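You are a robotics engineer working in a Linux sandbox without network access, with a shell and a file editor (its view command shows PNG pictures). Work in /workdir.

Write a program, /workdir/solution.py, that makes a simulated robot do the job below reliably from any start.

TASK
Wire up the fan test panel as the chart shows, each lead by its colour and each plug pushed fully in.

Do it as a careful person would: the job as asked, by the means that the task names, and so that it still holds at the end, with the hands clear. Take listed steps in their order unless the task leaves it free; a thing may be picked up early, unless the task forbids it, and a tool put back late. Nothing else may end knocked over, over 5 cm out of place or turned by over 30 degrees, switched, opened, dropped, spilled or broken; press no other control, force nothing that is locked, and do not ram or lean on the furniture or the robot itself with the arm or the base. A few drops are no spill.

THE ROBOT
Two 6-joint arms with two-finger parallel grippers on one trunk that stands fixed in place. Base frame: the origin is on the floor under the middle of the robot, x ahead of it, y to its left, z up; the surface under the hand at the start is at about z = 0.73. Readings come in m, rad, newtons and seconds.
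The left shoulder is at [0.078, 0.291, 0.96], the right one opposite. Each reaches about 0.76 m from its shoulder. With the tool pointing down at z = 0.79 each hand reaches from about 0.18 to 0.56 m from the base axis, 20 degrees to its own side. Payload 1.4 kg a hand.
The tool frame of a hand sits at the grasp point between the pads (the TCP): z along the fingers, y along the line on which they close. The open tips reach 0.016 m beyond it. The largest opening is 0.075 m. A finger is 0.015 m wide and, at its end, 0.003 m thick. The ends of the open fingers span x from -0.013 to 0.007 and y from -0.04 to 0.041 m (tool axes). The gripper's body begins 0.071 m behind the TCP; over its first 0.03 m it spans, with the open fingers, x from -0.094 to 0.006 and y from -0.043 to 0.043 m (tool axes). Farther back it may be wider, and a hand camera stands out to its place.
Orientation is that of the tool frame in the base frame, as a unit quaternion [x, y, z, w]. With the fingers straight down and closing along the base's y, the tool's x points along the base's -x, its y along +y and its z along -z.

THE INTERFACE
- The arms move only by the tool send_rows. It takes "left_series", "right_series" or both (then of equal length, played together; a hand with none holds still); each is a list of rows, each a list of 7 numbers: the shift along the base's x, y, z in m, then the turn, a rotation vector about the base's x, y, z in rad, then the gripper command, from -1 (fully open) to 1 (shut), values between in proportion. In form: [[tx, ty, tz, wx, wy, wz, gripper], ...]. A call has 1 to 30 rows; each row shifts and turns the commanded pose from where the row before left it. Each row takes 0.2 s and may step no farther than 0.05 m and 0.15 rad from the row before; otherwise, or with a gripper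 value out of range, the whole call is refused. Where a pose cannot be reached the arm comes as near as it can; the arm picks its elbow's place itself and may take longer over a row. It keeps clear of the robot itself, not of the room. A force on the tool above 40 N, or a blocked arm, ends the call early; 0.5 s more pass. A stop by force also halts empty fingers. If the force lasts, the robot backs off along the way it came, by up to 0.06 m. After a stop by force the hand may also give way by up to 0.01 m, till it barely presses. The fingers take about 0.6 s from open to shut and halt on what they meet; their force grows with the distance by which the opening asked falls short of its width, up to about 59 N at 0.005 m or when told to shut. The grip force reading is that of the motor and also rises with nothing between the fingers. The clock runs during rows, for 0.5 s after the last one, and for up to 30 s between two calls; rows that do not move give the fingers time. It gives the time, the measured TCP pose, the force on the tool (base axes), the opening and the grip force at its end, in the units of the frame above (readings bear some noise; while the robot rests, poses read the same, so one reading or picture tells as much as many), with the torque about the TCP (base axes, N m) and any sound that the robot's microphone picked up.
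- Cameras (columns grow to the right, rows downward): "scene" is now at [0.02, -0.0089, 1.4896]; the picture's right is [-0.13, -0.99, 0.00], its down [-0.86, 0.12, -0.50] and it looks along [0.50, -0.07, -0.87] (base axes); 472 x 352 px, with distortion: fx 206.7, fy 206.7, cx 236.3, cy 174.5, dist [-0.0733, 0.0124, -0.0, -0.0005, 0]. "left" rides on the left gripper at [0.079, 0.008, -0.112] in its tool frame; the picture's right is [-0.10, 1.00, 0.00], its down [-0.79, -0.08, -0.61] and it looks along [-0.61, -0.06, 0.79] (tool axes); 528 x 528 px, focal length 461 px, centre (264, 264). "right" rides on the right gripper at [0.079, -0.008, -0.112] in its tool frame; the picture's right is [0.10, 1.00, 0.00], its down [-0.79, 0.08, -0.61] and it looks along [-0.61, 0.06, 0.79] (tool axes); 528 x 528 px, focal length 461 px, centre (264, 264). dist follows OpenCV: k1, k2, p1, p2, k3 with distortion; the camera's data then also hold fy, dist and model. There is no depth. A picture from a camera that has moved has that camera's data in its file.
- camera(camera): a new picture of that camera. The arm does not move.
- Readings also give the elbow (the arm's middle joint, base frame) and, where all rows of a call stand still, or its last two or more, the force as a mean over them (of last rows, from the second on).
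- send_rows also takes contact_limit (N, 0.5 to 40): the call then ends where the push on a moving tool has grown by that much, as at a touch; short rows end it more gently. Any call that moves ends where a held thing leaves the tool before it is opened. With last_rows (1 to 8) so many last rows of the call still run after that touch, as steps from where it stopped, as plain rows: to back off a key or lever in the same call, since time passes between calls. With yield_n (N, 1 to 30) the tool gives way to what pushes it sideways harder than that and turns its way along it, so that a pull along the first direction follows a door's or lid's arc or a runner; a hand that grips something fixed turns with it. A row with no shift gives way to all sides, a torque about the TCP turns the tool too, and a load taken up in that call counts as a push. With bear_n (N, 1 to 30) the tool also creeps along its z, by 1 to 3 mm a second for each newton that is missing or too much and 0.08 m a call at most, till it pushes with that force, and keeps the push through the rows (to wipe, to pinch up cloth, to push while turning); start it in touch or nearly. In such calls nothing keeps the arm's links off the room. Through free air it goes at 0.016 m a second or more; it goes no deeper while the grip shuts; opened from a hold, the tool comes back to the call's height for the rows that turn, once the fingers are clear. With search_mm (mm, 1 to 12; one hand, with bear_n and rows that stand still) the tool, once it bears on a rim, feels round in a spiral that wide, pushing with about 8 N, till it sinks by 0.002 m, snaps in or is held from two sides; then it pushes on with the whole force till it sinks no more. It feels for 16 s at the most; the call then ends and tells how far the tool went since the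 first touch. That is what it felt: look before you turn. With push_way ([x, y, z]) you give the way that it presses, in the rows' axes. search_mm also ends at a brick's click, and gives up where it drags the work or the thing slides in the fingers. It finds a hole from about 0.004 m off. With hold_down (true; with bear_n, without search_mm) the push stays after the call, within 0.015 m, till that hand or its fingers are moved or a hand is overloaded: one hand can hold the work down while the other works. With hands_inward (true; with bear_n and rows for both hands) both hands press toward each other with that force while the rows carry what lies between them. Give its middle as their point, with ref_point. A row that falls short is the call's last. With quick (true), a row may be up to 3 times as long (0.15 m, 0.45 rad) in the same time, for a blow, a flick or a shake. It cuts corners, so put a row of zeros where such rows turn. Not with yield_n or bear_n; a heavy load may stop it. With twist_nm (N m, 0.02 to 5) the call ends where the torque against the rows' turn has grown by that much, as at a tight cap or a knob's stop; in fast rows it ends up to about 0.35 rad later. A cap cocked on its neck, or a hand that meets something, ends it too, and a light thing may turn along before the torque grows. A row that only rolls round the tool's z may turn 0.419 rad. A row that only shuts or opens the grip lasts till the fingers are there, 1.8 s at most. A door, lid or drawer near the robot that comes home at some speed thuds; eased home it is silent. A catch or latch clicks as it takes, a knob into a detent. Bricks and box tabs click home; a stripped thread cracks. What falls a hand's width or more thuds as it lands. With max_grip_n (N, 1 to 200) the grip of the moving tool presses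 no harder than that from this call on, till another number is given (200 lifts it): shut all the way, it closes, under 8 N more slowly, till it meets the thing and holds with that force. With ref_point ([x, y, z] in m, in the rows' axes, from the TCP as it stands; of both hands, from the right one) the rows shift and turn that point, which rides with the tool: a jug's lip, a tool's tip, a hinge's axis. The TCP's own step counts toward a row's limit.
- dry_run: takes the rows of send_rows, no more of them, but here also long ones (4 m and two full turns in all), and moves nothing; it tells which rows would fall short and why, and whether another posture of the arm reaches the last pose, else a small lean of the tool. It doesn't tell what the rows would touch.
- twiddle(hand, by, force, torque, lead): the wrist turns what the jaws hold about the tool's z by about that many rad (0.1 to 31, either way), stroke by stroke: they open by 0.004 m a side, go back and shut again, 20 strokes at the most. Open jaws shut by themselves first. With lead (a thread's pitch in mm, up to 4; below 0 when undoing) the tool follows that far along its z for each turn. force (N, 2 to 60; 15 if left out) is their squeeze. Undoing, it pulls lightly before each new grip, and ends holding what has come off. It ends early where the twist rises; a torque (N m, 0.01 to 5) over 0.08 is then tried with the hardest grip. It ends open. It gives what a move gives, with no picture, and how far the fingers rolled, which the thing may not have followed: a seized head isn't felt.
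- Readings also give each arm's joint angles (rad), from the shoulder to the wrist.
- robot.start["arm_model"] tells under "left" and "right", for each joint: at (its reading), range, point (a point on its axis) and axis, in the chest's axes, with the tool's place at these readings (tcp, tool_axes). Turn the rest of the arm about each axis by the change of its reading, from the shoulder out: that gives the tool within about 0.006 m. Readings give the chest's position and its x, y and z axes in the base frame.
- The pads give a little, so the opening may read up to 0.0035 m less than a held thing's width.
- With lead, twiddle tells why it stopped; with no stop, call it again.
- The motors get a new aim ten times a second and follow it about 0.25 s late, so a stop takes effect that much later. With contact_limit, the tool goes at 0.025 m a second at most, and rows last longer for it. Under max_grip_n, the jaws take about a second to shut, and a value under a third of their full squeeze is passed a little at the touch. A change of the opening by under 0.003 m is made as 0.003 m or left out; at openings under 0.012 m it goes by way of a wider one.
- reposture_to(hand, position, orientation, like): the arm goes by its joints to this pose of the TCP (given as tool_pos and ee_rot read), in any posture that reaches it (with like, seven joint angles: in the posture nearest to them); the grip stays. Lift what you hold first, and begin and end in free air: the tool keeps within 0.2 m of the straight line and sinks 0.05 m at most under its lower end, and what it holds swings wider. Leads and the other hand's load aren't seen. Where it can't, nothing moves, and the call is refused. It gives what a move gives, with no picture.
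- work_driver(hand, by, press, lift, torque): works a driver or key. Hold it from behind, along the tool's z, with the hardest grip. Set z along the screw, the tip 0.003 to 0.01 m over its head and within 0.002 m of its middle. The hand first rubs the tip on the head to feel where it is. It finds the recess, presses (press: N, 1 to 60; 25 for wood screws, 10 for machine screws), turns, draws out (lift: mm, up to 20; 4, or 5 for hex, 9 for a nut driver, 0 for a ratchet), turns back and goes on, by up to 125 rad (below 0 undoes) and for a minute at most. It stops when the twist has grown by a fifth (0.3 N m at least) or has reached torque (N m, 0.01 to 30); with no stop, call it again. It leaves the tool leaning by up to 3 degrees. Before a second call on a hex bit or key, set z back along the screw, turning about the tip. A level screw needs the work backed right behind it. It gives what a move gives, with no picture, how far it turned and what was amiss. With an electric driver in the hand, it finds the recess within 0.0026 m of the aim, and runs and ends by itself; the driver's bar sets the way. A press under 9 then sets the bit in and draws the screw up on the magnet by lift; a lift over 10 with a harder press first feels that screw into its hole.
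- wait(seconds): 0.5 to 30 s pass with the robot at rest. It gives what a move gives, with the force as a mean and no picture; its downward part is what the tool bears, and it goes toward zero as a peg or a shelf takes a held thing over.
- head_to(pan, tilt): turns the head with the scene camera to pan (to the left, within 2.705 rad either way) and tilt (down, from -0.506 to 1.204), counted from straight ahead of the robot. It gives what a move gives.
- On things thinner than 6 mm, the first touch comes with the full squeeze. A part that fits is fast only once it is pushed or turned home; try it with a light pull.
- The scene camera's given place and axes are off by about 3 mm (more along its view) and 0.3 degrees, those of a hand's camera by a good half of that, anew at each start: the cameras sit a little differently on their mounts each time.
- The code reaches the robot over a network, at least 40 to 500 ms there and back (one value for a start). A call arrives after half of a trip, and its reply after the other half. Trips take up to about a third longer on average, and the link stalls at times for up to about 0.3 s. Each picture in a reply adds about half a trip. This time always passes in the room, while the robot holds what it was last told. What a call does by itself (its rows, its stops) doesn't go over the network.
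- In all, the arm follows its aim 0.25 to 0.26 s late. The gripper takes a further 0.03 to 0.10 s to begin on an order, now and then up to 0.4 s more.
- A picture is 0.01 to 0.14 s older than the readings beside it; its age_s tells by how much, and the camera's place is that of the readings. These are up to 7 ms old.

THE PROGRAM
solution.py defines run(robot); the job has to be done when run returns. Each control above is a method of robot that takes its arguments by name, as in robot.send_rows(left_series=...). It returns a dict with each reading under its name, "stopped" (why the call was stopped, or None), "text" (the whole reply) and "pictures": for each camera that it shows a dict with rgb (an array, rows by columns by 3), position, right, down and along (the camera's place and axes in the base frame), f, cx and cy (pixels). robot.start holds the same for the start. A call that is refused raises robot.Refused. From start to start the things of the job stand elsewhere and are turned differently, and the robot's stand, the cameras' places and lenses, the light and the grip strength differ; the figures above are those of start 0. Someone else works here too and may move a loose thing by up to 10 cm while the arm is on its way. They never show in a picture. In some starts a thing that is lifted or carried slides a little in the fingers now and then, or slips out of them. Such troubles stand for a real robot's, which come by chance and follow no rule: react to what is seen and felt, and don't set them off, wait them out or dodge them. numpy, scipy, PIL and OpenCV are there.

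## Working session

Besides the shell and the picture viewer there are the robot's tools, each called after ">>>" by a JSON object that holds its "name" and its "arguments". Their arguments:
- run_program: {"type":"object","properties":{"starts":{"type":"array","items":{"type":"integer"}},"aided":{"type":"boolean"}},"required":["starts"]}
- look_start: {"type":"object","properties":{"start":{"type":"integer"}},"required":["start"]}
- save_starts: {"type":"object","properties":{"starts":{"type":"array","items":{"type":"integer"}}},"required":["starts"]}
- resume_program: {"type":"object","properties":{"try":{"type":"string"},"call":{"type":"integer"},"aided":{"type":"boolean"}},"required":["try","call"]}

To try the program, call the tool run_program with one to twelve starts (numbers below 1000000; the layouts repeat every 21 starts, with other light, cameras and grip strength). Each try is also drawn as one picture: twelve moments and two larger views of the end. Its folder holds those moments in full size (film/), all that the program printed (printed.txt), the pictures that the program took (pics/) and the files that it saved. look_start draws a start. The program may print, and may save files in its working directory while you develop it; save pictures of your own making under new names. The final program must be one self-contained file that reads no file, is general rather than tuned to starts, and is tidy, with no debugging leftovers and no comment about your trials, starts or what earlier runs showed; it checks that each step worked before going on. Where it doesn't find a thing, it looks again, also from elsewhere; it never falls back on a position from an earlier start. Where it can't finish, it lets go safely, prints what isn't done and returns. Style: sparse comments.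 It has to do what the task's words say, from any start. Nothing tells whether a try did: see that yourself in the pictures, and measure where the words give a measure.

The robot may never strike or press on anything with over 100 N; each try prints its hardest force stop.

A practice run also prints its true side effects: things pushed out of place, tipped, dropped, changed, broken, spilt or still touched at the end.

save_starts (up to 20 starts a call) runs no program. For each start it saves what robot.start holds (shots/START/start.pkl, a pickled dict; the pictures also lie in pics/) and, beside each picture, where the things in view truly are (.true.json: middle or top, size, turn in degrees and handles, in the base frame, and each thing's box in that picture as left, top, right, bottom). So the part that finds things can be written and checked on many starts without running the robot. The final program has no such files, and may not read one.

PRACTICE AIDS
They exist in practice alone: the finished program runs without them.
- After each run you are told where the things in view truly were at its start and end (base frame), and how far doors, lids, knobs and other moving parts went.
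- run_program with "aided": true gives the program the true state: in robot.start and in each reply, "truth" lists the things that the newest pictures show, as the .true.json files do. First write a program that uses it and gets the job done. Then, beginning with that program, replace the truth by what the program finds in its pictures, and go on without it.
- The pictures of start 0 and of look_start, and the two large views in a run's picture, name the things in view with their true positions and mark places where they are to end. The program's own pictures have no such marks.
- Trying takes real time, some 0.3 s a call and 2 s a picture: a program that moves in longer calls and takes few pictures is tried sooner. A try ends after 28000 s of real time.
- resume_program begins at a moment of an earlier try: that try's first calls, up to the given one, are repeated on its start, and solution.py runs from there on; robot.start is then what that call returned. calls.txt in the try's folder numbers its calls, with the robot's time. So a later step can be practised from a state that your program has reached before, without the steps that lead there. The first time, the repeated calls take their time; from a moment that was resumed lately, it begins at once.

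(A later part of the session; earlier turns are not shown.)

View /workdir/v/a.png

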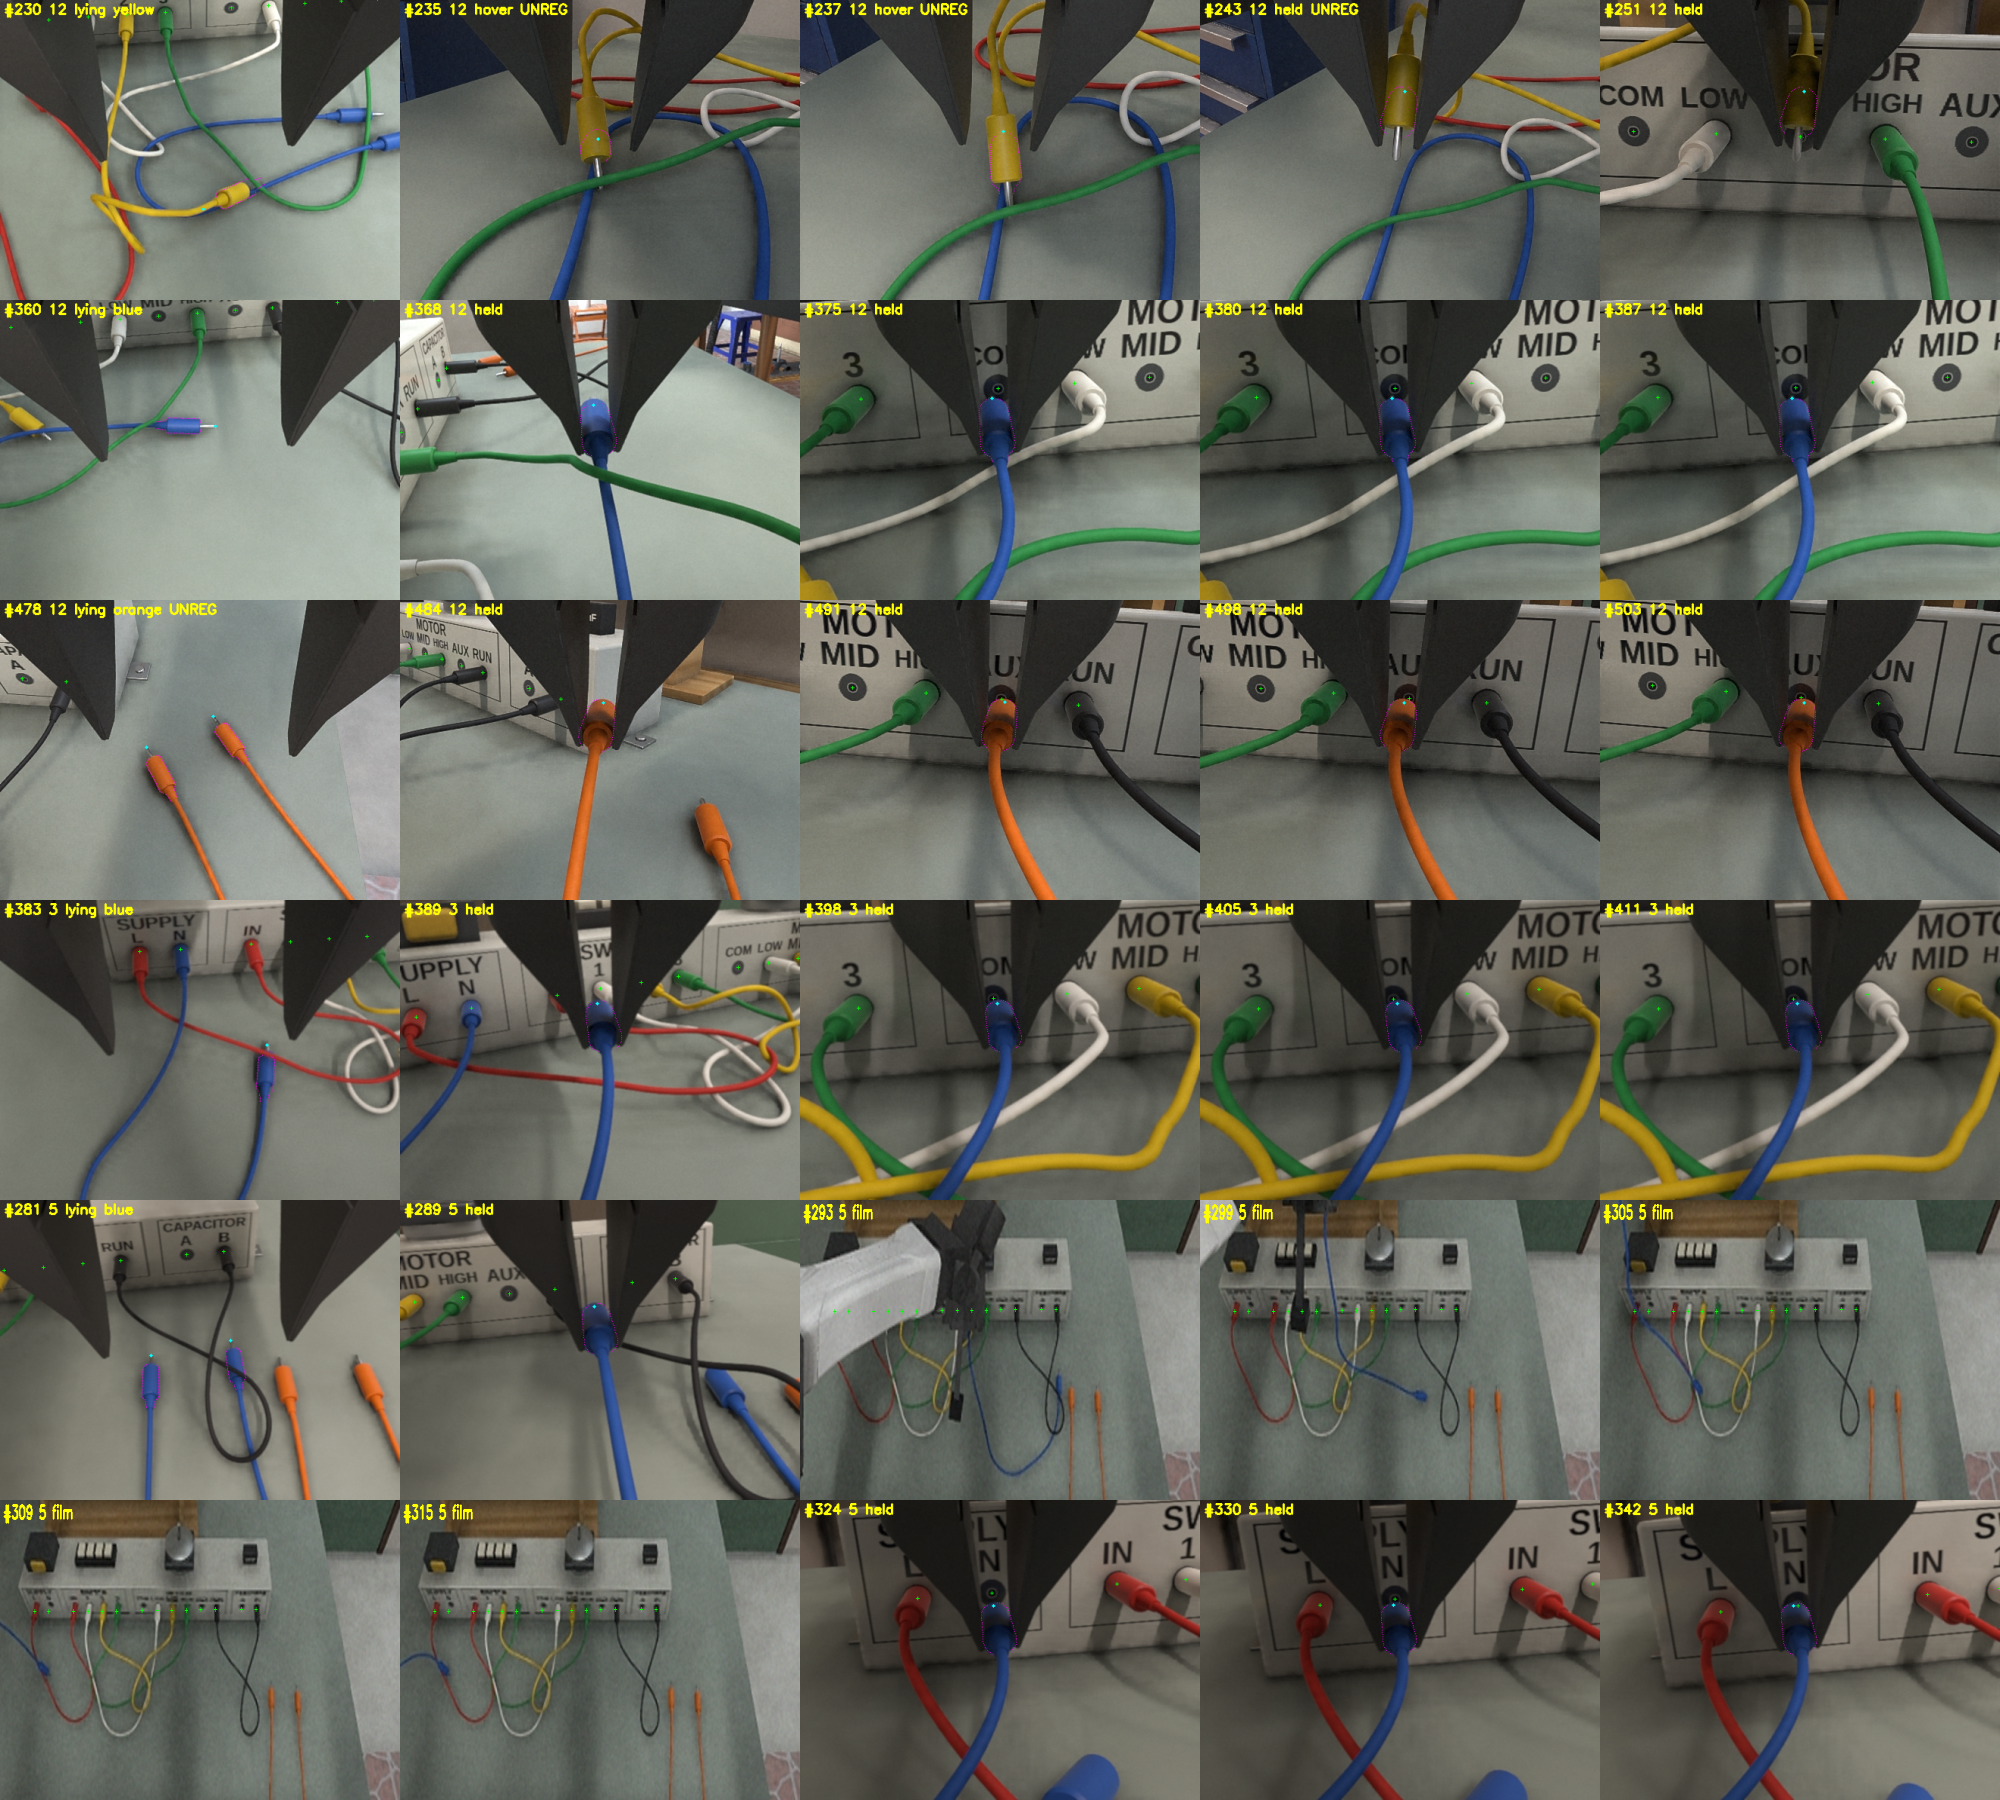

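```bash
cd /workdir && cat seg.sh; sh seg.sh 016_start12 370 392 | cut -c1-170; echo; sh seg.sh 016_start12 486 505 | cut -c1-170
```

```text
# seg.sh RUN LO HI
awk -v lo=$2 -v hi=$3 '/^ +#[0-9]+ /{n=substr($1,2)+0} n>=lo&&n<=hi' runs/$1/notes.txt | grep -v -E '^(fits|reached|held|(left|right) look)' | sed -e 's/  */ /g' -e 's/\[ /[/g' | cut -c1-${W:-170}
 #370 send_rows t=533.0 
 left at [-55.55 5.09 43.54] lag [-9.38 14.11 -14.17 -0.72 -2.16 -7.05] F [-5.3 3.2 2. ] w 12.000 
 #371 camera t=None 
SLID [0.2 -0.16 7.22]
steer [-11.18 0.91 -4.15] error [1.86 -2.2 ]
 #372 send_rows t=534.4 
 left at [-54.6 6.34 41.3 ] lag [-5.69 10.66 -6.46 -3.04 10.63 -4.03] F [-5.1 2.7 1.3] w 11.800 
steer [-10. 1.64 -6.45] error [0.84 0.81]
 #373 send_rows t=535.2 
 left at [-54.39 6.63 41.5 ] lag [-5.65 10.93 -6.42 -3.1 13.63 -4.02] F [-3.6 0.6 2.4] w 11.800 
steer [-9.78 1.99 -6.19] error [0.45 0.66]
 #374 send_rows t=536.3 
 left at [-47.5 7.21 44.09] lag [0.82 10.94 -4.44 19.9 8.8 -2.06] F [-6.9 1. 0.8] w 11.800 
 #375 camera t=None 
touch [-3.65 3.71 -3.42]
 #376 send_rows t=538.3 
 left at [-51.1 8.6 42.01] lag [0.67 10.86 -6.3 9.03 10.87 2.92] F [-0.2 -0.9 0.5] w 11.800 
 #377 camera t=None 
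steer [-5.64 4.86 -4.32] error [-3.47 1.05]
 #378 send_rows t=539.7 
 left at [-51.27 6.51 42.15] lag [-0.04 10.97 -6.9 9.3 -5.4 0.99] F [0.3 -1.1 0.9] w 11.800 
steer [-6.94 1.53 -5.11] error [0.15 1.13]
 #379 send_rows t=540.8 
 left at [-47.27 6.27 43.8 ] lag [3.13 10.33 -3.83 21.55 -9.07 2.89] F [-6.2 0.5 0.9] w 11.800 
 #380 camera t=None 
touch [-3.69 2.02 -3.73]
 #381 send_rows t=542.7 
 left at [-52.65 7.7 41.2 ] lag [0.4 10.83 -5.87 4.36 -3.88 2.86] F [-2.2 0.6 1.5] w 11.800 
 #382 camera t=None 
steer [-7.01 3.33 -5.79] error [-1.63 1.8 ]
 #383 send_rows t=544.2 
 left at [-51.71 7.71 41.8 ] lag [-0.84 10.78 -6.53 4.64 -11.15 2.89] F [-1.3 1.2 1.4] w 11.800 
steer [-7.22 2.72 -5.76] error [-0.96 1.66]
 #384 send_rows t=544.9 
 left at [-52.86 5.92 41.76] lag [-0.73 11.33 -5.92 2.18 -1.91 2.95] F [1. -1.3 -0.4] w 11.800 
steer [-8.41 0.6 -6.12] error [1.41 1.4 ]
 #385 send_rows t=545.7 
 left at [-52.25 6.79 41.57] lag [2.03 10.64 -6.3 4.09 6.46 2.86] F [-1. 0.7 0.4] w 11.800 
steer [-7.78 1.62 -6.17] error [0.25 1.78]
 #386 send_rows t=546.8 
 left at [-47.41 6.57 44.03] lag [3.09 10.42 -2.56 17.95 -7.89 0.95] F [-9.6 3.5 1.1] w 11.800 
 #387 camera t=None 
touch [-3.85 2.69 -3.59]
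 #388 send_rows t=548.6 
 left at [-50.99 7.44 41.99] lag [0.87 10.75 -5. 10.07 -3.76 2.82] F [2.5 -1.5 0.3] w 11.800 
SETBACK the pin cannot be aimed
 #389 send_rows t=550.2 
 left at [-119.78 8.85 21.27] lag [4.82 18.46 2.64 -2.7 6.68 5.8 ] F [0.9 -0.6 2.4] w 11.800 
 #390 send_rows t=551.3 
 left at [-119.3 9.44 21.28] lag [1.61 0.99 0.34 0.23 0.17 1.94] F [0.8 -1.8 -0.1] w 23.800 
 #391 send_rows t=552.9 
 left at [-140.56 10.41 95. ] lag [7.76 -9. -15.32 8.59 8.16 7.15] F [0.2 0.8 -4.5] w 23.800 
 #392 send_rows t=554.8 
 left at [-165.1 10.46 163.83] lag [-3.22 14.22 -11.6 3.93 -5.56 -7.02] F [-5.8 3.6 -0.7] w 74.500 

 #486 send_rows t=695.1 
 right at [-99.48 -240.76 86.49] lag [5.85 14.32 -5.76 -14.08 4.74 5.81] F [-3.6 -1.8 0.5] w 11.800 
 #487 send_rows t=696.7 
 right at [-82.9 -150.97 58.76] lag [-5.32 9.89 8.87 -36.58 -6.03 -8.93] F [-0.1 1.4 0.2] w 11.800 
 #488 send_rows t=697.7 
 right at [-54.29 -156.89 47.29] lag [-6.64 11.44 0.46 -13.9 -11.43 -9.84] F [-5.4 -1.8 1.8] w 11.800 
 #489 camera t=None 
steer [-7.16 -1.25 -5.02] error [-0.28 1.18]
 #490 send_rows t=699.6 
 right at [-47.07 -156.89 50.18] lag [-1.43 9.39 7.5 7.14 -13.49 -7.83] F [-8.9 -1.4 1.6] w 11.800 
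 #491 camera t=None 
touch [-1.13 -1.84 -1.02]
 #492 send_rows t=701.5 
 right at [-50.42 -157.97 49.25] lag [0.01 11.79 4.14 0.5 -7.31 -2.9 ] F [1.5 1.6 1.8] w 11.800 
 #493 camera t=None 
steer [-1.72 -2.64 -1.88] error [2.27 0.92]
 #494 send_rows t=703.0 
 right at [-50.05 -157.53 49.01] lag [1.3 11. 4.51 -3.56 -10.25 -2.84] F [-1.3 -0.4 1.4] w 11.800 
steer [-3.01 -2.31 -2.94] error [1.68 1.28]
 #495 send_rows t=703.7 
 right at [-50.9 -157.54 48.27] lag [-3.05 9.87 5.14 -7.26 -16.08 -2.75] F [-6.5 -3.8 1.8] w 11.800 
steer [-3.9 -2.27 -3.89] error [1.45 1.76]
 #496 send_rows t=704.5 
 right at [-52.5 -156.36 47.58] lag [0.06 9.93 4.65 -11.15 -10.87 -0.92] F [-2.8 -0.1 1.1] w 11.800 
steer [-5.59 -0.68 -4.96] error [-0.47 1.96]
 #497 send_rows t=705.7 
 right at [-47. -153.86 49.95] lag [1.78 8.7 7.75 11.96 -11.22 -4.77] F [-8.4 -1.2 1.4] w 11.800 
 #498 camera t=None 
touch [-0.83 2.28 -2. ]
 #499 send_rows t=707.6 
 right at [-52.65 -156. 47.39] lag [-0.46 9.68 5.37 -7.04 -9.74 -0.88] F [-1.6 0. 0.2] w 11.800 
 #500 camera t=None 
steer [-4.81 0.75 -3.95] error [-1.73 1.35]
 #501 send_rows t=709.1 
 right at [-50.85 -156.67 48.28] lag [-0.14 10.01 4.92 -5.98 1.93 -0.95] F [0.4 0.6 0.7] w 11.800 
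steer [-4.17 -1.23 -3.65] error [0.37 1.38]
 #502 send_rows t=710.2 
 right at [-46.89 -156.8 50. ] lag [1.71 8.29 10.13 3.35 -9.41 -2.82] F [-7.2 -1.8 1. ] w 11.800 
 #503 camera t=None 
touch [-0.93 -1.64 -2.17]
 #504 send_rows t=712.2 
 right at [-51.03 -158.87 48.13] lag [-3.49 9.31 6.38 -6.18 -9.25 -0.89] F [-1. -0.2 1.9] w 11.800 
SETBACK the pin cannot be aimed
 #505 send_rows t=713.9 
 right at [-120.73 -160.26 20.38] lag [2.57 13.38 9.04 -14.95 2.91 4.67] F [-2.1 -2.4 3.1] w 11.800 
```

```bash
cd /workdir && cat harness.py; cat build.py; ls runs | tail -30
```

```text
import pickle as _pickle, traceback as _tb
_notes, _run, _CAP = [], run, 850
def note(*a):
    _notes.append(' '.join(np.array2string(np.asarray(x), precision=2, suppress_small=True, max_line_width=200) if isinstance(x, np.ndarray) else '%.3f' % x if isinstance(x, float) else str(x) for x in a))
_shown, _count = [], [0]
def show(view, *plugs, tag=''):
    _shown.append(dict(n=_count[0], id=view.id, p=view.p, R=view.R, tool=view.tool, width=getattr(view, 'width', None), reg=view.registered, tag=tag,
                       plugs=[(p.colour, p.shoulder, p.way, p.score) for p in plugs if p is not None]))
_init, _mask = View.__init__, View.mask_fingers
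def _tagged(self, picture, *a):
    _init(self, picture, *a); self.id = picture.get('id')
def _masked(self, width):
    _mask(self, width); self.width = width
View.__init__, View.mask_fingers = _tagged, _masked
class _Recorder:
    def __init__(s, robot): s.robot, s.start, s.Refused, s.log = robot, robot.start, robot.Refused, []
    def __getattr__(s, name):
        def call(**k):
            if len(s.log) >= _CAP: raise RuntimeError('cap')
            try: r = getattr(s.robot, name)(**k)
            except s.Refused as e:
                s.log.append((name, k, str(e))); note('#%d %s REFUSED %s' % (len(s.log), name, e)); raise
            _count[0] = len(s.log) + 1
            for c, p in r.get('pictures', {}).items(): p['id'] = (_count[0], c)
            s.log.append((name, k, {**r, 'pictures': {c: {a: b for a, b in p.items() if a != 'rgb'} for c, p in r.get('pictures', {}).items()}}))
            note('   #%d %s t=%s %s' % (len(s.log), name, r.get('time'), r.get('stopped') or ''))
            return r
        return call
def run(robot):
    rec = _Recorder(robot)
    try: _run(rec)
    except Exception: print(_tb.format_exc()); note(_tb.format_exc())
    _pickle.dump((robot.start, rec.log), open('log.pkl', 'wb'))
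    _pickle.dump(_shown, open('shown.pkl', 'wb'))
    open('notes.txt', 'w').write('\n'.join(_notes) + '\n')
import sys,glob,re
def source(extra=()):
    return '\n\n'.join(open(f).read().strip('\n')+'\n' for f in sorted(glob.glob('/workdir/src/*.py'))+list(extra))
if __name__=='__main__':
    if sys.argv[1:]==['final']:
        s=''.join(l for l in source().splitlines(True) if not re.match(r'\s*(note|show)\(',l) and not l.rstrip().endswith('# dev'))
    else:
        s=source(sys.argv[1:])+open('/workdir/harness.py').read()
    compile(s,'solution.py','exec'); open('/workdir/solution.py','w').write(s); print(len(s.splitlines()),'lines')
014_start11
014_start2
014_start3
014_start4
014_start5
014_start6
014_start7
014_start8
014_start9
015_start0
015_start1
015_start7
015_start8
016_start10
016_start11
016_start12
016_start13
016_start14
016_start15
016_start2
016_start3
016_start4
016_start5
016_start6
016_start9
017_start2
018_start2
019_start2
020_start14
021_start14
```

```bash
cd /workdir && cat g63.py; python3 g63.py 2>&1 | tail -40; cat x7.py
```

```text
import re,glob,collections
for d in sorted(glob.glob('runs/01[456]_*'),key=lambda d:(int(d.split('start')[1]),d)):
    out=[];cur='';stop=''
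    for l in open(d+'/notes.txt'):
        w=l.split()
        if not w: continue
        if w[0].startswith('#') and w[1]=='send_rows':
            m=re.search(r'stopped in row (\d+)',l); stop='!'+m[1] if m else ''
        if w[0]=='test': cur='T' if w[-1]=='True' else 't'; cur+=stop
        if w[0]=='seat': cur+=' '+w[1]+stop
        if w[0]=='RESULT': out.append((cur.split()[-1] if w[2]=='True' and len(cur.split())<3 else '('+cur+(')' if w[2]=='True' else ' NO)')))
    print(d[5:],*out)
014_start0 23 23 23 23 23 23 23 23 23!7 23 23 T 23
015_start0 23 23 23 23 23 23 23 23 T 23 23 23 (t 23 27!8) 23
014_start1 23 23 23 23 23 23 23 23 (t 23 27!8 31!8 34!9 34!9 NO) T (t 23 27!9) 23 23
015_start1 23 23 23 23 23 T 23 23 23 23 (t 23 27!8 31!9) 23 23 23
014_start2 23 T (t 23 27!8 31!8) 23 23 23 (t 23!7 27!9 31!8 34!9 34!9 NO) 23!7 23 (t 23 27!9) (t 23!8 27!9 31!9 34!9) 23 23
016_start2 (t 23 27!9) 23!8 (t 23 27!8) (t 23 27!8 31!8 34!9 34!9 NO) (t 23 27!8 31!8 34!9 34!8 NO) 23 23 23 (t 23 27!8 31!8) T 23 23 (t 23 27!8 31!9 34!9 34!9 NO) (t 23 27!8)
014_start3 T 23 T 23 23 23 23 23 23 23 23 T 23 23
016_start3 23!7 23 T 23 T 23!7 T 23 23 23 23 23!7 23 23
014_start4 23!7 23 (t 23 27) T 23 (t 23 27!8) 23!7 23 23!7 23 23 23 (t 23!8 27!8) (t 23!7 27!8 31!8 34!9)
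016_start4 23 (t 23 27!9) 23!7 23 23!7 T 23 T T 23 23 23 23!7 23
014_start5 23 23 23 23 23 (t 23 27!7) 23 23 23 23 23 23 23 23
016_start5 23 23 T 23 T 23 23 23 23 23 23 23 23 23
014_start6 23 23 23 T 23 23 23 T 23 23 23 23 (t 23 27!8 31!8 34!9)
016_start6 23 23 23 T 23 T 23 23 (t 23 27!6) 23 23 23 T 23
014_start7 23 23 23 23 23 23 23 23 23 (t 23 27) 23 23 23 23
015_start7 23 23 23 23 23 23 23 23 23 23 23 (t 23 27!9) 23 23
014_start8 23 23 T 23 T T T T 23 23 23 23 (t 23 NO) (t 23!8 NO) (t 23!8 27!9 31!9 34!9 34!9 NO)
015_start8 23 T T 23 T 23 T T 23 23!7 23!6 23 23 23
014_start9 23 23 23 23 23 T 23 23 23 23 23 23 23
016_start9 23 23 23 T 23 23 23 23 23 23 23 23 23 23
014_start10 23 23 23 23 T 23 23 (t 23!8 27!9 31!9 34!9 34!9 NO) T 23 (t 23!7 27!9) 23 23
016_start10 23 23 23 23 23 (t 23 27) 23 23 23 (t 23 27!9) (t 23 27 31!7 34!8 34!8) 23 23 (t 23 27)
014_start11 23 (t 23 27!8) 23 23 23 23 (t 23!7 27!8 31!9) 23 23 23 (t 23 27) (t 23 27) 23 (t 23 27 31!9)
016_start11 (t 23 27!7 NO) (t 23 27!8) 23 (t 23 27!10) 23 23 23 23 23 23 23 23 23 23 23
016_start12 23 23 23 23!8 23!7 23 23 (t 23 27!8 NO) T 23 T 23 23 23
016_start13 (t 23 27) 23 (t 23!8 27!9) 23 23 23 23 (t 23 27!7) 23 23 23 23 23 23
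016_start14 23 (t 23 27!8) T T (t 23!8 27!8 31!9 34!9 34!9 NO) 23 23 23 23 (t 23 27!9 31!9 34!9 34!9 NO) 23 23 23
016_start15 23 23 23!7 (t 23 27!9) 23 23 23 23 23 T 23!7 (t 23 27!9) 23!7 23
def wrench_rows(arm, k, force, fy, fz, my, mz, roll, depth=0.01):
    p, R = plug_pose(arm.held, socket(k) + X * (depth + FLEX * force))
    T = turn(X * roll); p, R = socket(k) + T @ (p - socket(k)), T @ R
    base = arm.lead(p, R, arm.q)[0]
    jac = arm.chain.forward(arm.q)[2]
    arm.push = (np.array([force, fy, fz]) @ arm.tip_jacobian() + np.array([0, my, mz]) @ jac[3:]) / STIFFNESS
    return arm.rows_to(base + arm.push)
def run(robot):
    job = restore(robot); arm = next(a for a in job.arms if a.held); k = int(np.argmin(abs(SOCKET_Y - arm.tip[1])))
    def truth():
        r = robot.camera(camera=arm.side)
        return [(np.round(np.array(x['centre']) * 1000).tolist(), x['tilt'], x['yaw']) for x in r.get('truth') or [] if x['name'] == arm.held.colour + ' test plug' and x['centre'][2] > 0.76]
    wave = [0.5, 1, 0.5, 0, -0.5, -1, -0.5, 0]
    F = 20
    V = {'fy': [(F, 4 * w, -2, 0, 0, 0) for w in wave], 'mz': [(F, 0, -2, 0, 0.4 * w, 0) for w in wave],
         'roll': [(F, 0, -2, 0, 0, 0.2 * w) for w in wave], 'my': [(F, 0, -2, 0.4 * w, 0, 0) for w in wave],
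         'fz': [(F, 0, -2 + 6 * w, 0, 0, 0) for w in wave], 'none': [(F, 0, -2, 0, 0, 0) for w in wave]}
    for name in ORDER:
        rows = wrench_rows(arm, k, F - 2, 0, -2, 0, 0, 0)
        for v in V[name]: rows += wrench_rows(arm, k, *v)
        rows += wrench_rows(arm, k, 1, 0, 0, 0, 0, 0) + arm.still(1)
        trouble, heard = arm.send(rows)
        print(name, len(rows), trouble, heard, 'tip', ((arm.tip - socket(k)) * 1000).round(1), truth())
        if heard: break
ORDER = 'fz my roll mz'.split()
```

```bash
cd /workdir && cat sm.sh; N=200 sh sm.sh 016_start6 016_start13 | cut -c1-200 | head -120
```

```text
python3 summ.py ${N:-60} "$@" 2>&1 | sed -e 's/the plug is not where it was seen/notseen/g; s/no hand gets at the plug/nohand/g; s/the grip on the cord reads/cordgrip/g; s/the grip reads/grip/g; s/, /,/g; s/stopped in row [0-9]* (\([lr]\)[^|]*force[^|!]*/FORCE\1/g'
016_start6 black white green red blue orange yellow ::  #15 black[-48,34] t s =>RUN|#34 black[-89,-42] t s =>B|#59 white[-64,-137] t s =>LOW|#82 white[-62,-80] t =>1|#107 green[-59,193] t s =>3|#128 g
016_start13 black white green yellow red blue orange ::  #15 black[-88,21] t s s =>RUN|#46 black[-81,-32]C moveC[-150,-320] !the lead is caught|#65 black[-222,-170] moveC[-130,-340]|#79 black[-157,-27
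```

```bash
cd /workdir && for n in 2 3 4 5 6 9 10 11 12 13 14 15; do N=200 sh sm.sh 016_start$n | sed -e 's/ t s =>/=>/g; s/ t =>/=>/g'; echo; done
```

```text
016_start2 black white green red yellow blue orange ::  #15 black[-79,1] t s s =>B|#45 black[-68,74]=>RUN|#73 white[-55,-99] t s s =>LOW|#102 white[-53,-36] t s s s s s =>1(no snap)|#136 green[-156,110] t s s s s s =>3(no snap)|#170 green[-98,-197] !the lead is caught|#185 green[-98,-197]=>HIGH|#213 red[-88,287]=>L|#230 red[-93,220]=>IN|#252 yellow[-58,450] t s s s =>2|#286 yellow[-67,373]=>MID|#312 blue[-100,-257] hoist[-100,-55] slid=>COM|#377 blue[-146,-172]=>N|#404 orange[-172,-378] t s s s s s =>A(no snap)|#437 orange[-167,-337] move[-150,-120]|#452 orange[-210,-198] move[-150,-300]|#467 orange[-154,-301] t s s =>AUX|#507 again 1 0.003 s s s|#522 again 3 0.002 s|#530 again A 0.003 s|#555 again 1 0.002 s s s|#581 again 1 0.002 s s s 23

016_start3 black white green red yellow blue orange ::  #15 black[-37,15]=>RUN|#40 black[-53,-44]=>B|#67 white[-99,-168]=>LOW|#93 white[-113,-128] t=>1|#124 green[-95,124]C moveC[-110,60]|#141 green[-104,60]=>3|#163 green[-73,149]=>HIGH|#188 red[-69,281]=>L|#212 red[-77,214]=>IN|#241 yellow[-57,406]=>2|#268 yellow[-30,351] !cordgrip 0.4 mm|#278 yellow[-31,351] !cordgrip 0.0 mm|#288 yellow[-35,344]C moveC[-110,60]|#303 yellow[-138,56]=>MID|#328 blue[-154,-222] hoist[-100,265]=>N|#383 blue[-110,198] !the pin cannot be aimed|#417 blue[-72,-20]C moveC[-90,-60] !the lead is caught|#437 blue[-140,79]=>COM|#461 orange[-48,-330] slid t=>A|#501 orange[-44,-265] !grip 1.4 mm|#516 orange[-38,-268] !stopped in front of the socket|#554 orange[-30,-228] !nohand|#558 orange[-30,-229]C !nohand|#562 orange[-7,-264] !the cord has left the fingers|#606 orange[-34,-240]C !nohand|#612 orange[-20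,-254]C moveC[-110,-120]|#626 orange[-99,-136]=>AUX 28

016_start4 black white green red yellow blue orange ::  #15 black[-65,8]=>RUN|#34 black[-80,-59] t s s =>B|#61 white[-83,-155]=>LOW|#93 white[-98,-112]=>1|#120 green[-75,74]C moveC[-90,-20]|#135 green[-93,-20]=>HIGH|#158 green[-69,189]=>3|#181 red[-75,252]=>L|#202 red[-123,178]=>IN|#221 yellow[-136,398]=>2|#240 yellow[-152,332]=>MID|#267 blue[-80,-229]C moveC[-170,60]|#284 blue[-178,93] hoist[-100,265]=>N|#331 blue[-128,110]C moveC[-170,80]|#348 blue[-196,37]=>COM|#375 orange[-111,-345]=>AUX|#402 orange[-134,-414]=>A 18

016_start5 black red white green yellow blue orange ::  #15 black[-66,68]=>RUN|#47 black[-74,3]=>B|#72 red[-164,180]=>L|#95 red[-178,106]=>IN|#121 white[-105,-60]=>1|#142 white[-73,-132]=>LOW|#164 green[-51,218]=>3|#185 green[-51,155]C moveC[-70,20]|#200 green[-65,31]=>HIGH|#230 yellow[-144,387]=>2|#257 yellow[-151,320]=>MID|#281 blue[-117,-221] hoist[-100,385] !the pin cannot be aimed|#348 blue[-90,245]C moveC[-130,320]|#363 blue[-127,325]=>N|#391 blue[-103,246]C moveC[-130,180]|#406 blue[-157,142] move[-90,80]|#421 blue[-116,70]=>COM|#444 orange[-138,-333]=>AUX|#472 orange[-149,-408]=>A 20

016_start6 black white green red blue orange yellow ::  #15 black[-48,34]=>RUN|#34 black[-89,-42]=>B|#59 white[-64,-137]=>LOW|#82 white[-62,-80]=>1|#107 green[-59,193]=>3|#128 green[-36,131]C moveC[-70,0]|#142 green[-40,67] !stopped in row 1 (left hand): the held thing lef|#154 green[-69,60] !the lead is caught|#168 green[-85,20] !the lead is caught|#184 green[-88,11] !the lead is caught|#198 green[-102,8] !the lead is caught|#216 green[-110,8] !the lead is caught|#234 green[-122,-37] t t t slid=>HIGH|#317 red[-137,205]=>IN|#344 red[-171,265]=>L|#377 blue[-146,-256] hoist[-100,-115] t s s =>COM|#436 blue[-140,-186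]=>N|#467 orange[-102,-344] !grip 0.0 mm|#479 orange[-126,-406]=>A|#501 orange[-90,-337]=>AUX|#522 yellow[-26,440]=>2|#548 yellow[-54,376]=>MID 23

016_start9 black white green yellow red blue orange ::  #15 black[-101,-52]=>B|#35 black[-95,16]=>RUN|#61 white[-53,-171]=>LOW|#84 white[-40,-111]=>1|#110 green[-101,130]=>3|#132 green[-118,83]C moveC[-110,-20]|#150 green[-106,-15] t=>HIGH|#199 yellow[-79,383]=>2|#221 yellow[-101,319]=>MID|#253 red[-69,187]=>IN|#271 red[-86,211]=>L|#301 blue[-49,-284] hoist[-100,-115]=>COM|#355 blue[-74,-225]=>N|#385 orange[-6,-469]=>A|#407 orange[-21,-391]=>AUX 16

016_start10 black white green yellow red blue orange ::  #15 black[-63,-120]=>B|#33 black[-103,-44]=>RUN|#56 white[-103,-155]=>LOW|#84 white[-98,-110]=>1|#109 green[-61,67]=>HIGH|#141 green[-71,158] t s s =>3|#161 yellow[-47,390]=>2|#184 yellow[-60,324]=>MID|#211 red[-46,216]=>IN|#230 red[-84,270] t s s =>L|#257 blue[-84,-258] hoist[-100,-55] t s s s s s =>COM|#322 blue[-93,-240]=>N|#354 orange[63,-457]=>A|#377 orange[-6,-378] moveC[-70,-240]|#391 orange[-63,-255] !notseen|#399 orange[-63,-255] !the lead is caught|#416 orange[-93,-247] !the pin cannot be aimed|#458 orange[-89,-158] t s s =>AUX 19

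016_start11 black red white green yellow blue orange ::  #15 black[-51,83] t s s =>RUN(no snap) !the plug did not go in|#51 black[-63,18] t s s =>RUN|#97 black[106,385] !nohand|#101 black[147,367] !nohand|#105 black[143,365] !nohand|#113 black[-61,-280]=>B|#136 red[-94,213] slid !the plug has turned in the fingers|#156 red[-75,193] t slid t s s =>IN|#196 red[-105,277]=>L|#224 white[-105,-131]=>LOW|#247 white[-116,-65]=>1|#269 green[-128,156]=>3|#295 green[-218,97]=>HIGH|#333 yellow[-42,425] t=>MID|#368 yellow[-118,275]=>2|#395 blue[-136,-283] hoist[-100,45]=>COM|#439 blue[-166,-63]=>N|#464 orange[-67,-309]=>AUX|#488 orange[-34,-364]=>A 20

016_start12 black white green yellow red blue orange ::  #15 black[-64,65]=>RUN|#36 black[-50,-8]=>B|#60 white[-68,-141]=>LOW|#91 white[-88,-81]=>1|#118 green[-135,61]=>HIGH|#150 green[-135,138]C moveC[-70,-20]|#167 green[-67,-18]=>3|#192 yellow[-133,315]=>2|#213 yellow[-57,229]C moveC[-150,60]|#230 yellow[-196,42]C t s s =>MID(no snap)|#267 red[-72,214]=>IN|#297 red[-105,223]=>L|#322 blue[-149,-110]=>N|#348 blue[-123,-83] !grip 2.9 mm|#360 blue[-118,-106] slid !the pin cannot be aimed|#393 blue[-88,-33] !stopped in row 5 (left hand): the held thing lef|#401 blue[-98,-47]C moveC[-170,-20]|#415 blue[-127,-34]C moveC[-90,0]|#429 blue[-100,-30] slid t=>COM|#478 orange[-50,-387] !the pin cannot be aimed|#509 orange[-89,-146]=>AUX|#526 orange[-23,-436]=>A|#560 yellow[-146,60]C !cordgrip 0.0 mm|#572 yellow[-149,57]C !the cord has left the fingers|#584 yellow[-143,79]C !stopped in row 12 (left hand): the held thing le|#596 yellow[-137,68] !the cord is not where it was seen|#604 yellow[-136,68]C !the cord is not where it was seen|#612 yellow[-137,49] !cordgrip 0.0 mm|#624 yellow[-146,44]C !the cord is not where it was seen !no loose yellow plug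 was found|#677 yellow[-144,46]C !the cord is not where it was seen|#686 yellow[-146,46]C !cordgrip 0.0 mm|#713 yellow[-163,52]C !cordgrip 0.0 mm|#725 yellow[-161,51]C !FORCEl|#738 yellow[-94,69] !FORCEl|#753 yellow[-95,76]C !nohand|#757 yellow[-95,75] moveC[-90,-40]|#775 yellow[-136,61] !notseen|#786 yellow[-146,54]C !the cord is not where it was seen|#818 yellow[-148,54] move[-130,-20]|#836 yellow[-162,15] CRASH 41

016_start13 black white green yellow red blue orange ::  #15 black[-88,21] t s s =>RUN|#46 black[-81,-32]C moveC[-150,-320] !the lead is caught|#65 black[-222,-170] moveC[-130,-340]|#79 black[-157,-275]=>B|#109 white[-71,-110]C moveC[-150,0]|#125 white[-153,17] t s s =>1|#150 white[-88,-191]C moveC[-150,-140]|#165 white[-157,-158]=>LOW|#190 green[-75,7] !cordgrip 0.0 mm|#202 green[-75,7] !cordgrip 0.0 mm|#214 green[-116,7]C moveC[-150,-60]|#230 green[-179,-43]=>HIGH|#255 green[-67,2] !grip 0.0 mm|#269 green[-99,-2]C moveC[-150,-40]|#286 green[-173,-80] move[-150,-40]|#302 green[-158,-63] move[-110,40]|#317 green[-122,-35] t=>3|#353 yellow[-55,376]=>2|#373 yellow[-63,297] t s s =>MID|#406 red[-100,270]=>L|#432 red[-102,196] t=>IN|#466 blue[-82,-236] hoist[-100,265] !the lead is caught|#488 blue[-99,-318] hoist[-100,-115]=>COM|#526 blue[-128,-214] !the lead is caught|#542 blue[-147,-179]C moveC[-90,-60]|#559 blue[-70,-70] t t=>N|#608 orange[-115,-376]=>A|#664 orange[-68,-440]=>AUX 29

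016_start14 black white green red yellow blue orange ::  #15 black[-121,27]=>RUN|#36 black[-89,-27] t s s =>B|#66 white[-115,-186]=>LOW|#98 white[-116,-178]=>1|#123 green[-112,173] t s s s s s =>3(no snap)|#154 green[-131,182]=>HIGH|#189 red[-59,240]=>IN|#207 red[-91,300]=>L|#241 yellow[-29,433]=>2|#269 yellow[-23,357] !cordgrip 0.0 mm|#281 yellow[-26,360] !cordgrip 0.0 mm|#293 yellow[-22,357]C !cordgrip 0.0 mm|#305 yellow[-18,357]C !cordgrip 0.0 mm !no loose yellow plug was found|#365 yellow[-17,356] !cordgrip 0.0 mm|#377 yellow[-17,356] !cordgrip 0.0 mm|#389 yellow[-14,357]C !cordgrip 0.0 mm|#401 yellow[-17,354]C !cordgrip 0.0 mm|#415 blue[-38,-226] move[-90,20] !the lead is caught|#435 blue[-83,-191]C moveC[-130,0] !the lead is caught|#455 blue[-87,-203] hoist[-100,385] t s s s s s =>N(no snap)|#518 blue[-133,404]=>COM|#550 orange[-148,-318]=>AUX|#575 orange[-150,-385]=>A|#611 again N 0.004 s s s|#624 again 3 0.005 s !no loose yellow plug was found|#689 yellow[-16,354] !cordgrip 0.0 mm|#701 yellow[-16,353] moveC[-130,60] !FORCEl|#720 yellow[-16,347]C !the cord is not where it was seen|#728 yellow[-16,347]C !cordgrip 0.0 mm|#760 yellow[-30,334] !cordgrip 0.0 mm !no loose yellow plug was found|#820 yellow[-17,347] !cordgrip 0.0 mm|#832 yellow[-16,347] !cordgrip 0.0 mm|#844 yellow[-18,345]C CRASH 34

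016_start15 black white green red yellow blue orange ::  #17 black[-129,47]=>RUN|#40 black[-144,1]=>B|#66 white[-82,-132]=>LOW|#101 white[-55,-148]C moveC[-90,0]|#119 white[-134,4] t s s =>1|#151 green[-68,168]=>3|#174 green[-49,107]C moveC[-130,-20]|#188 green[-116,-17]=>HIGH|#218 red[-93,219]=>IN|#242 red[-109,285] !FORCEl|#250 red[-109,285]=>L|#270 yellow[-29,435]=>2|#296 yellow[-24,347]=>MID|#327 blue[-102,-287] hoist[-100,-35]=>COM|#377 blue[-121,-188] t s s =>N|#407 orange[-114,-336]=>AUX|#431 orange[-77,-404]=>A 18
```

```bash
cd /workdir && cat g67.py; python3 g67.py 6:128:168:5 6:168:250:5 13:46:66:5 13:466:488:5 13:526:545:5 14:415:456:5
```

```text
from look import *
ims=[]
for spec in sys.argv[1:]:
    n,lo,hi,cnt=spec.split(':'); r=Run('016_start'+n if '_' not in n else n); es=r.pics(int(lo),int(hi)); cnt=int(cnt)
    es=[es[i] for i in sorted(set(np.linspace(0,len(es)-1,cnt).round().astype(int)))]
    own=[cv2.resize(r.draw(e),(400,300),interpolation=cv2.INTER_AREA) for e in es]; ims+=own+[np.zeros_like(own[0])]*(-len(own)%5)
sheet(ims,5)
```

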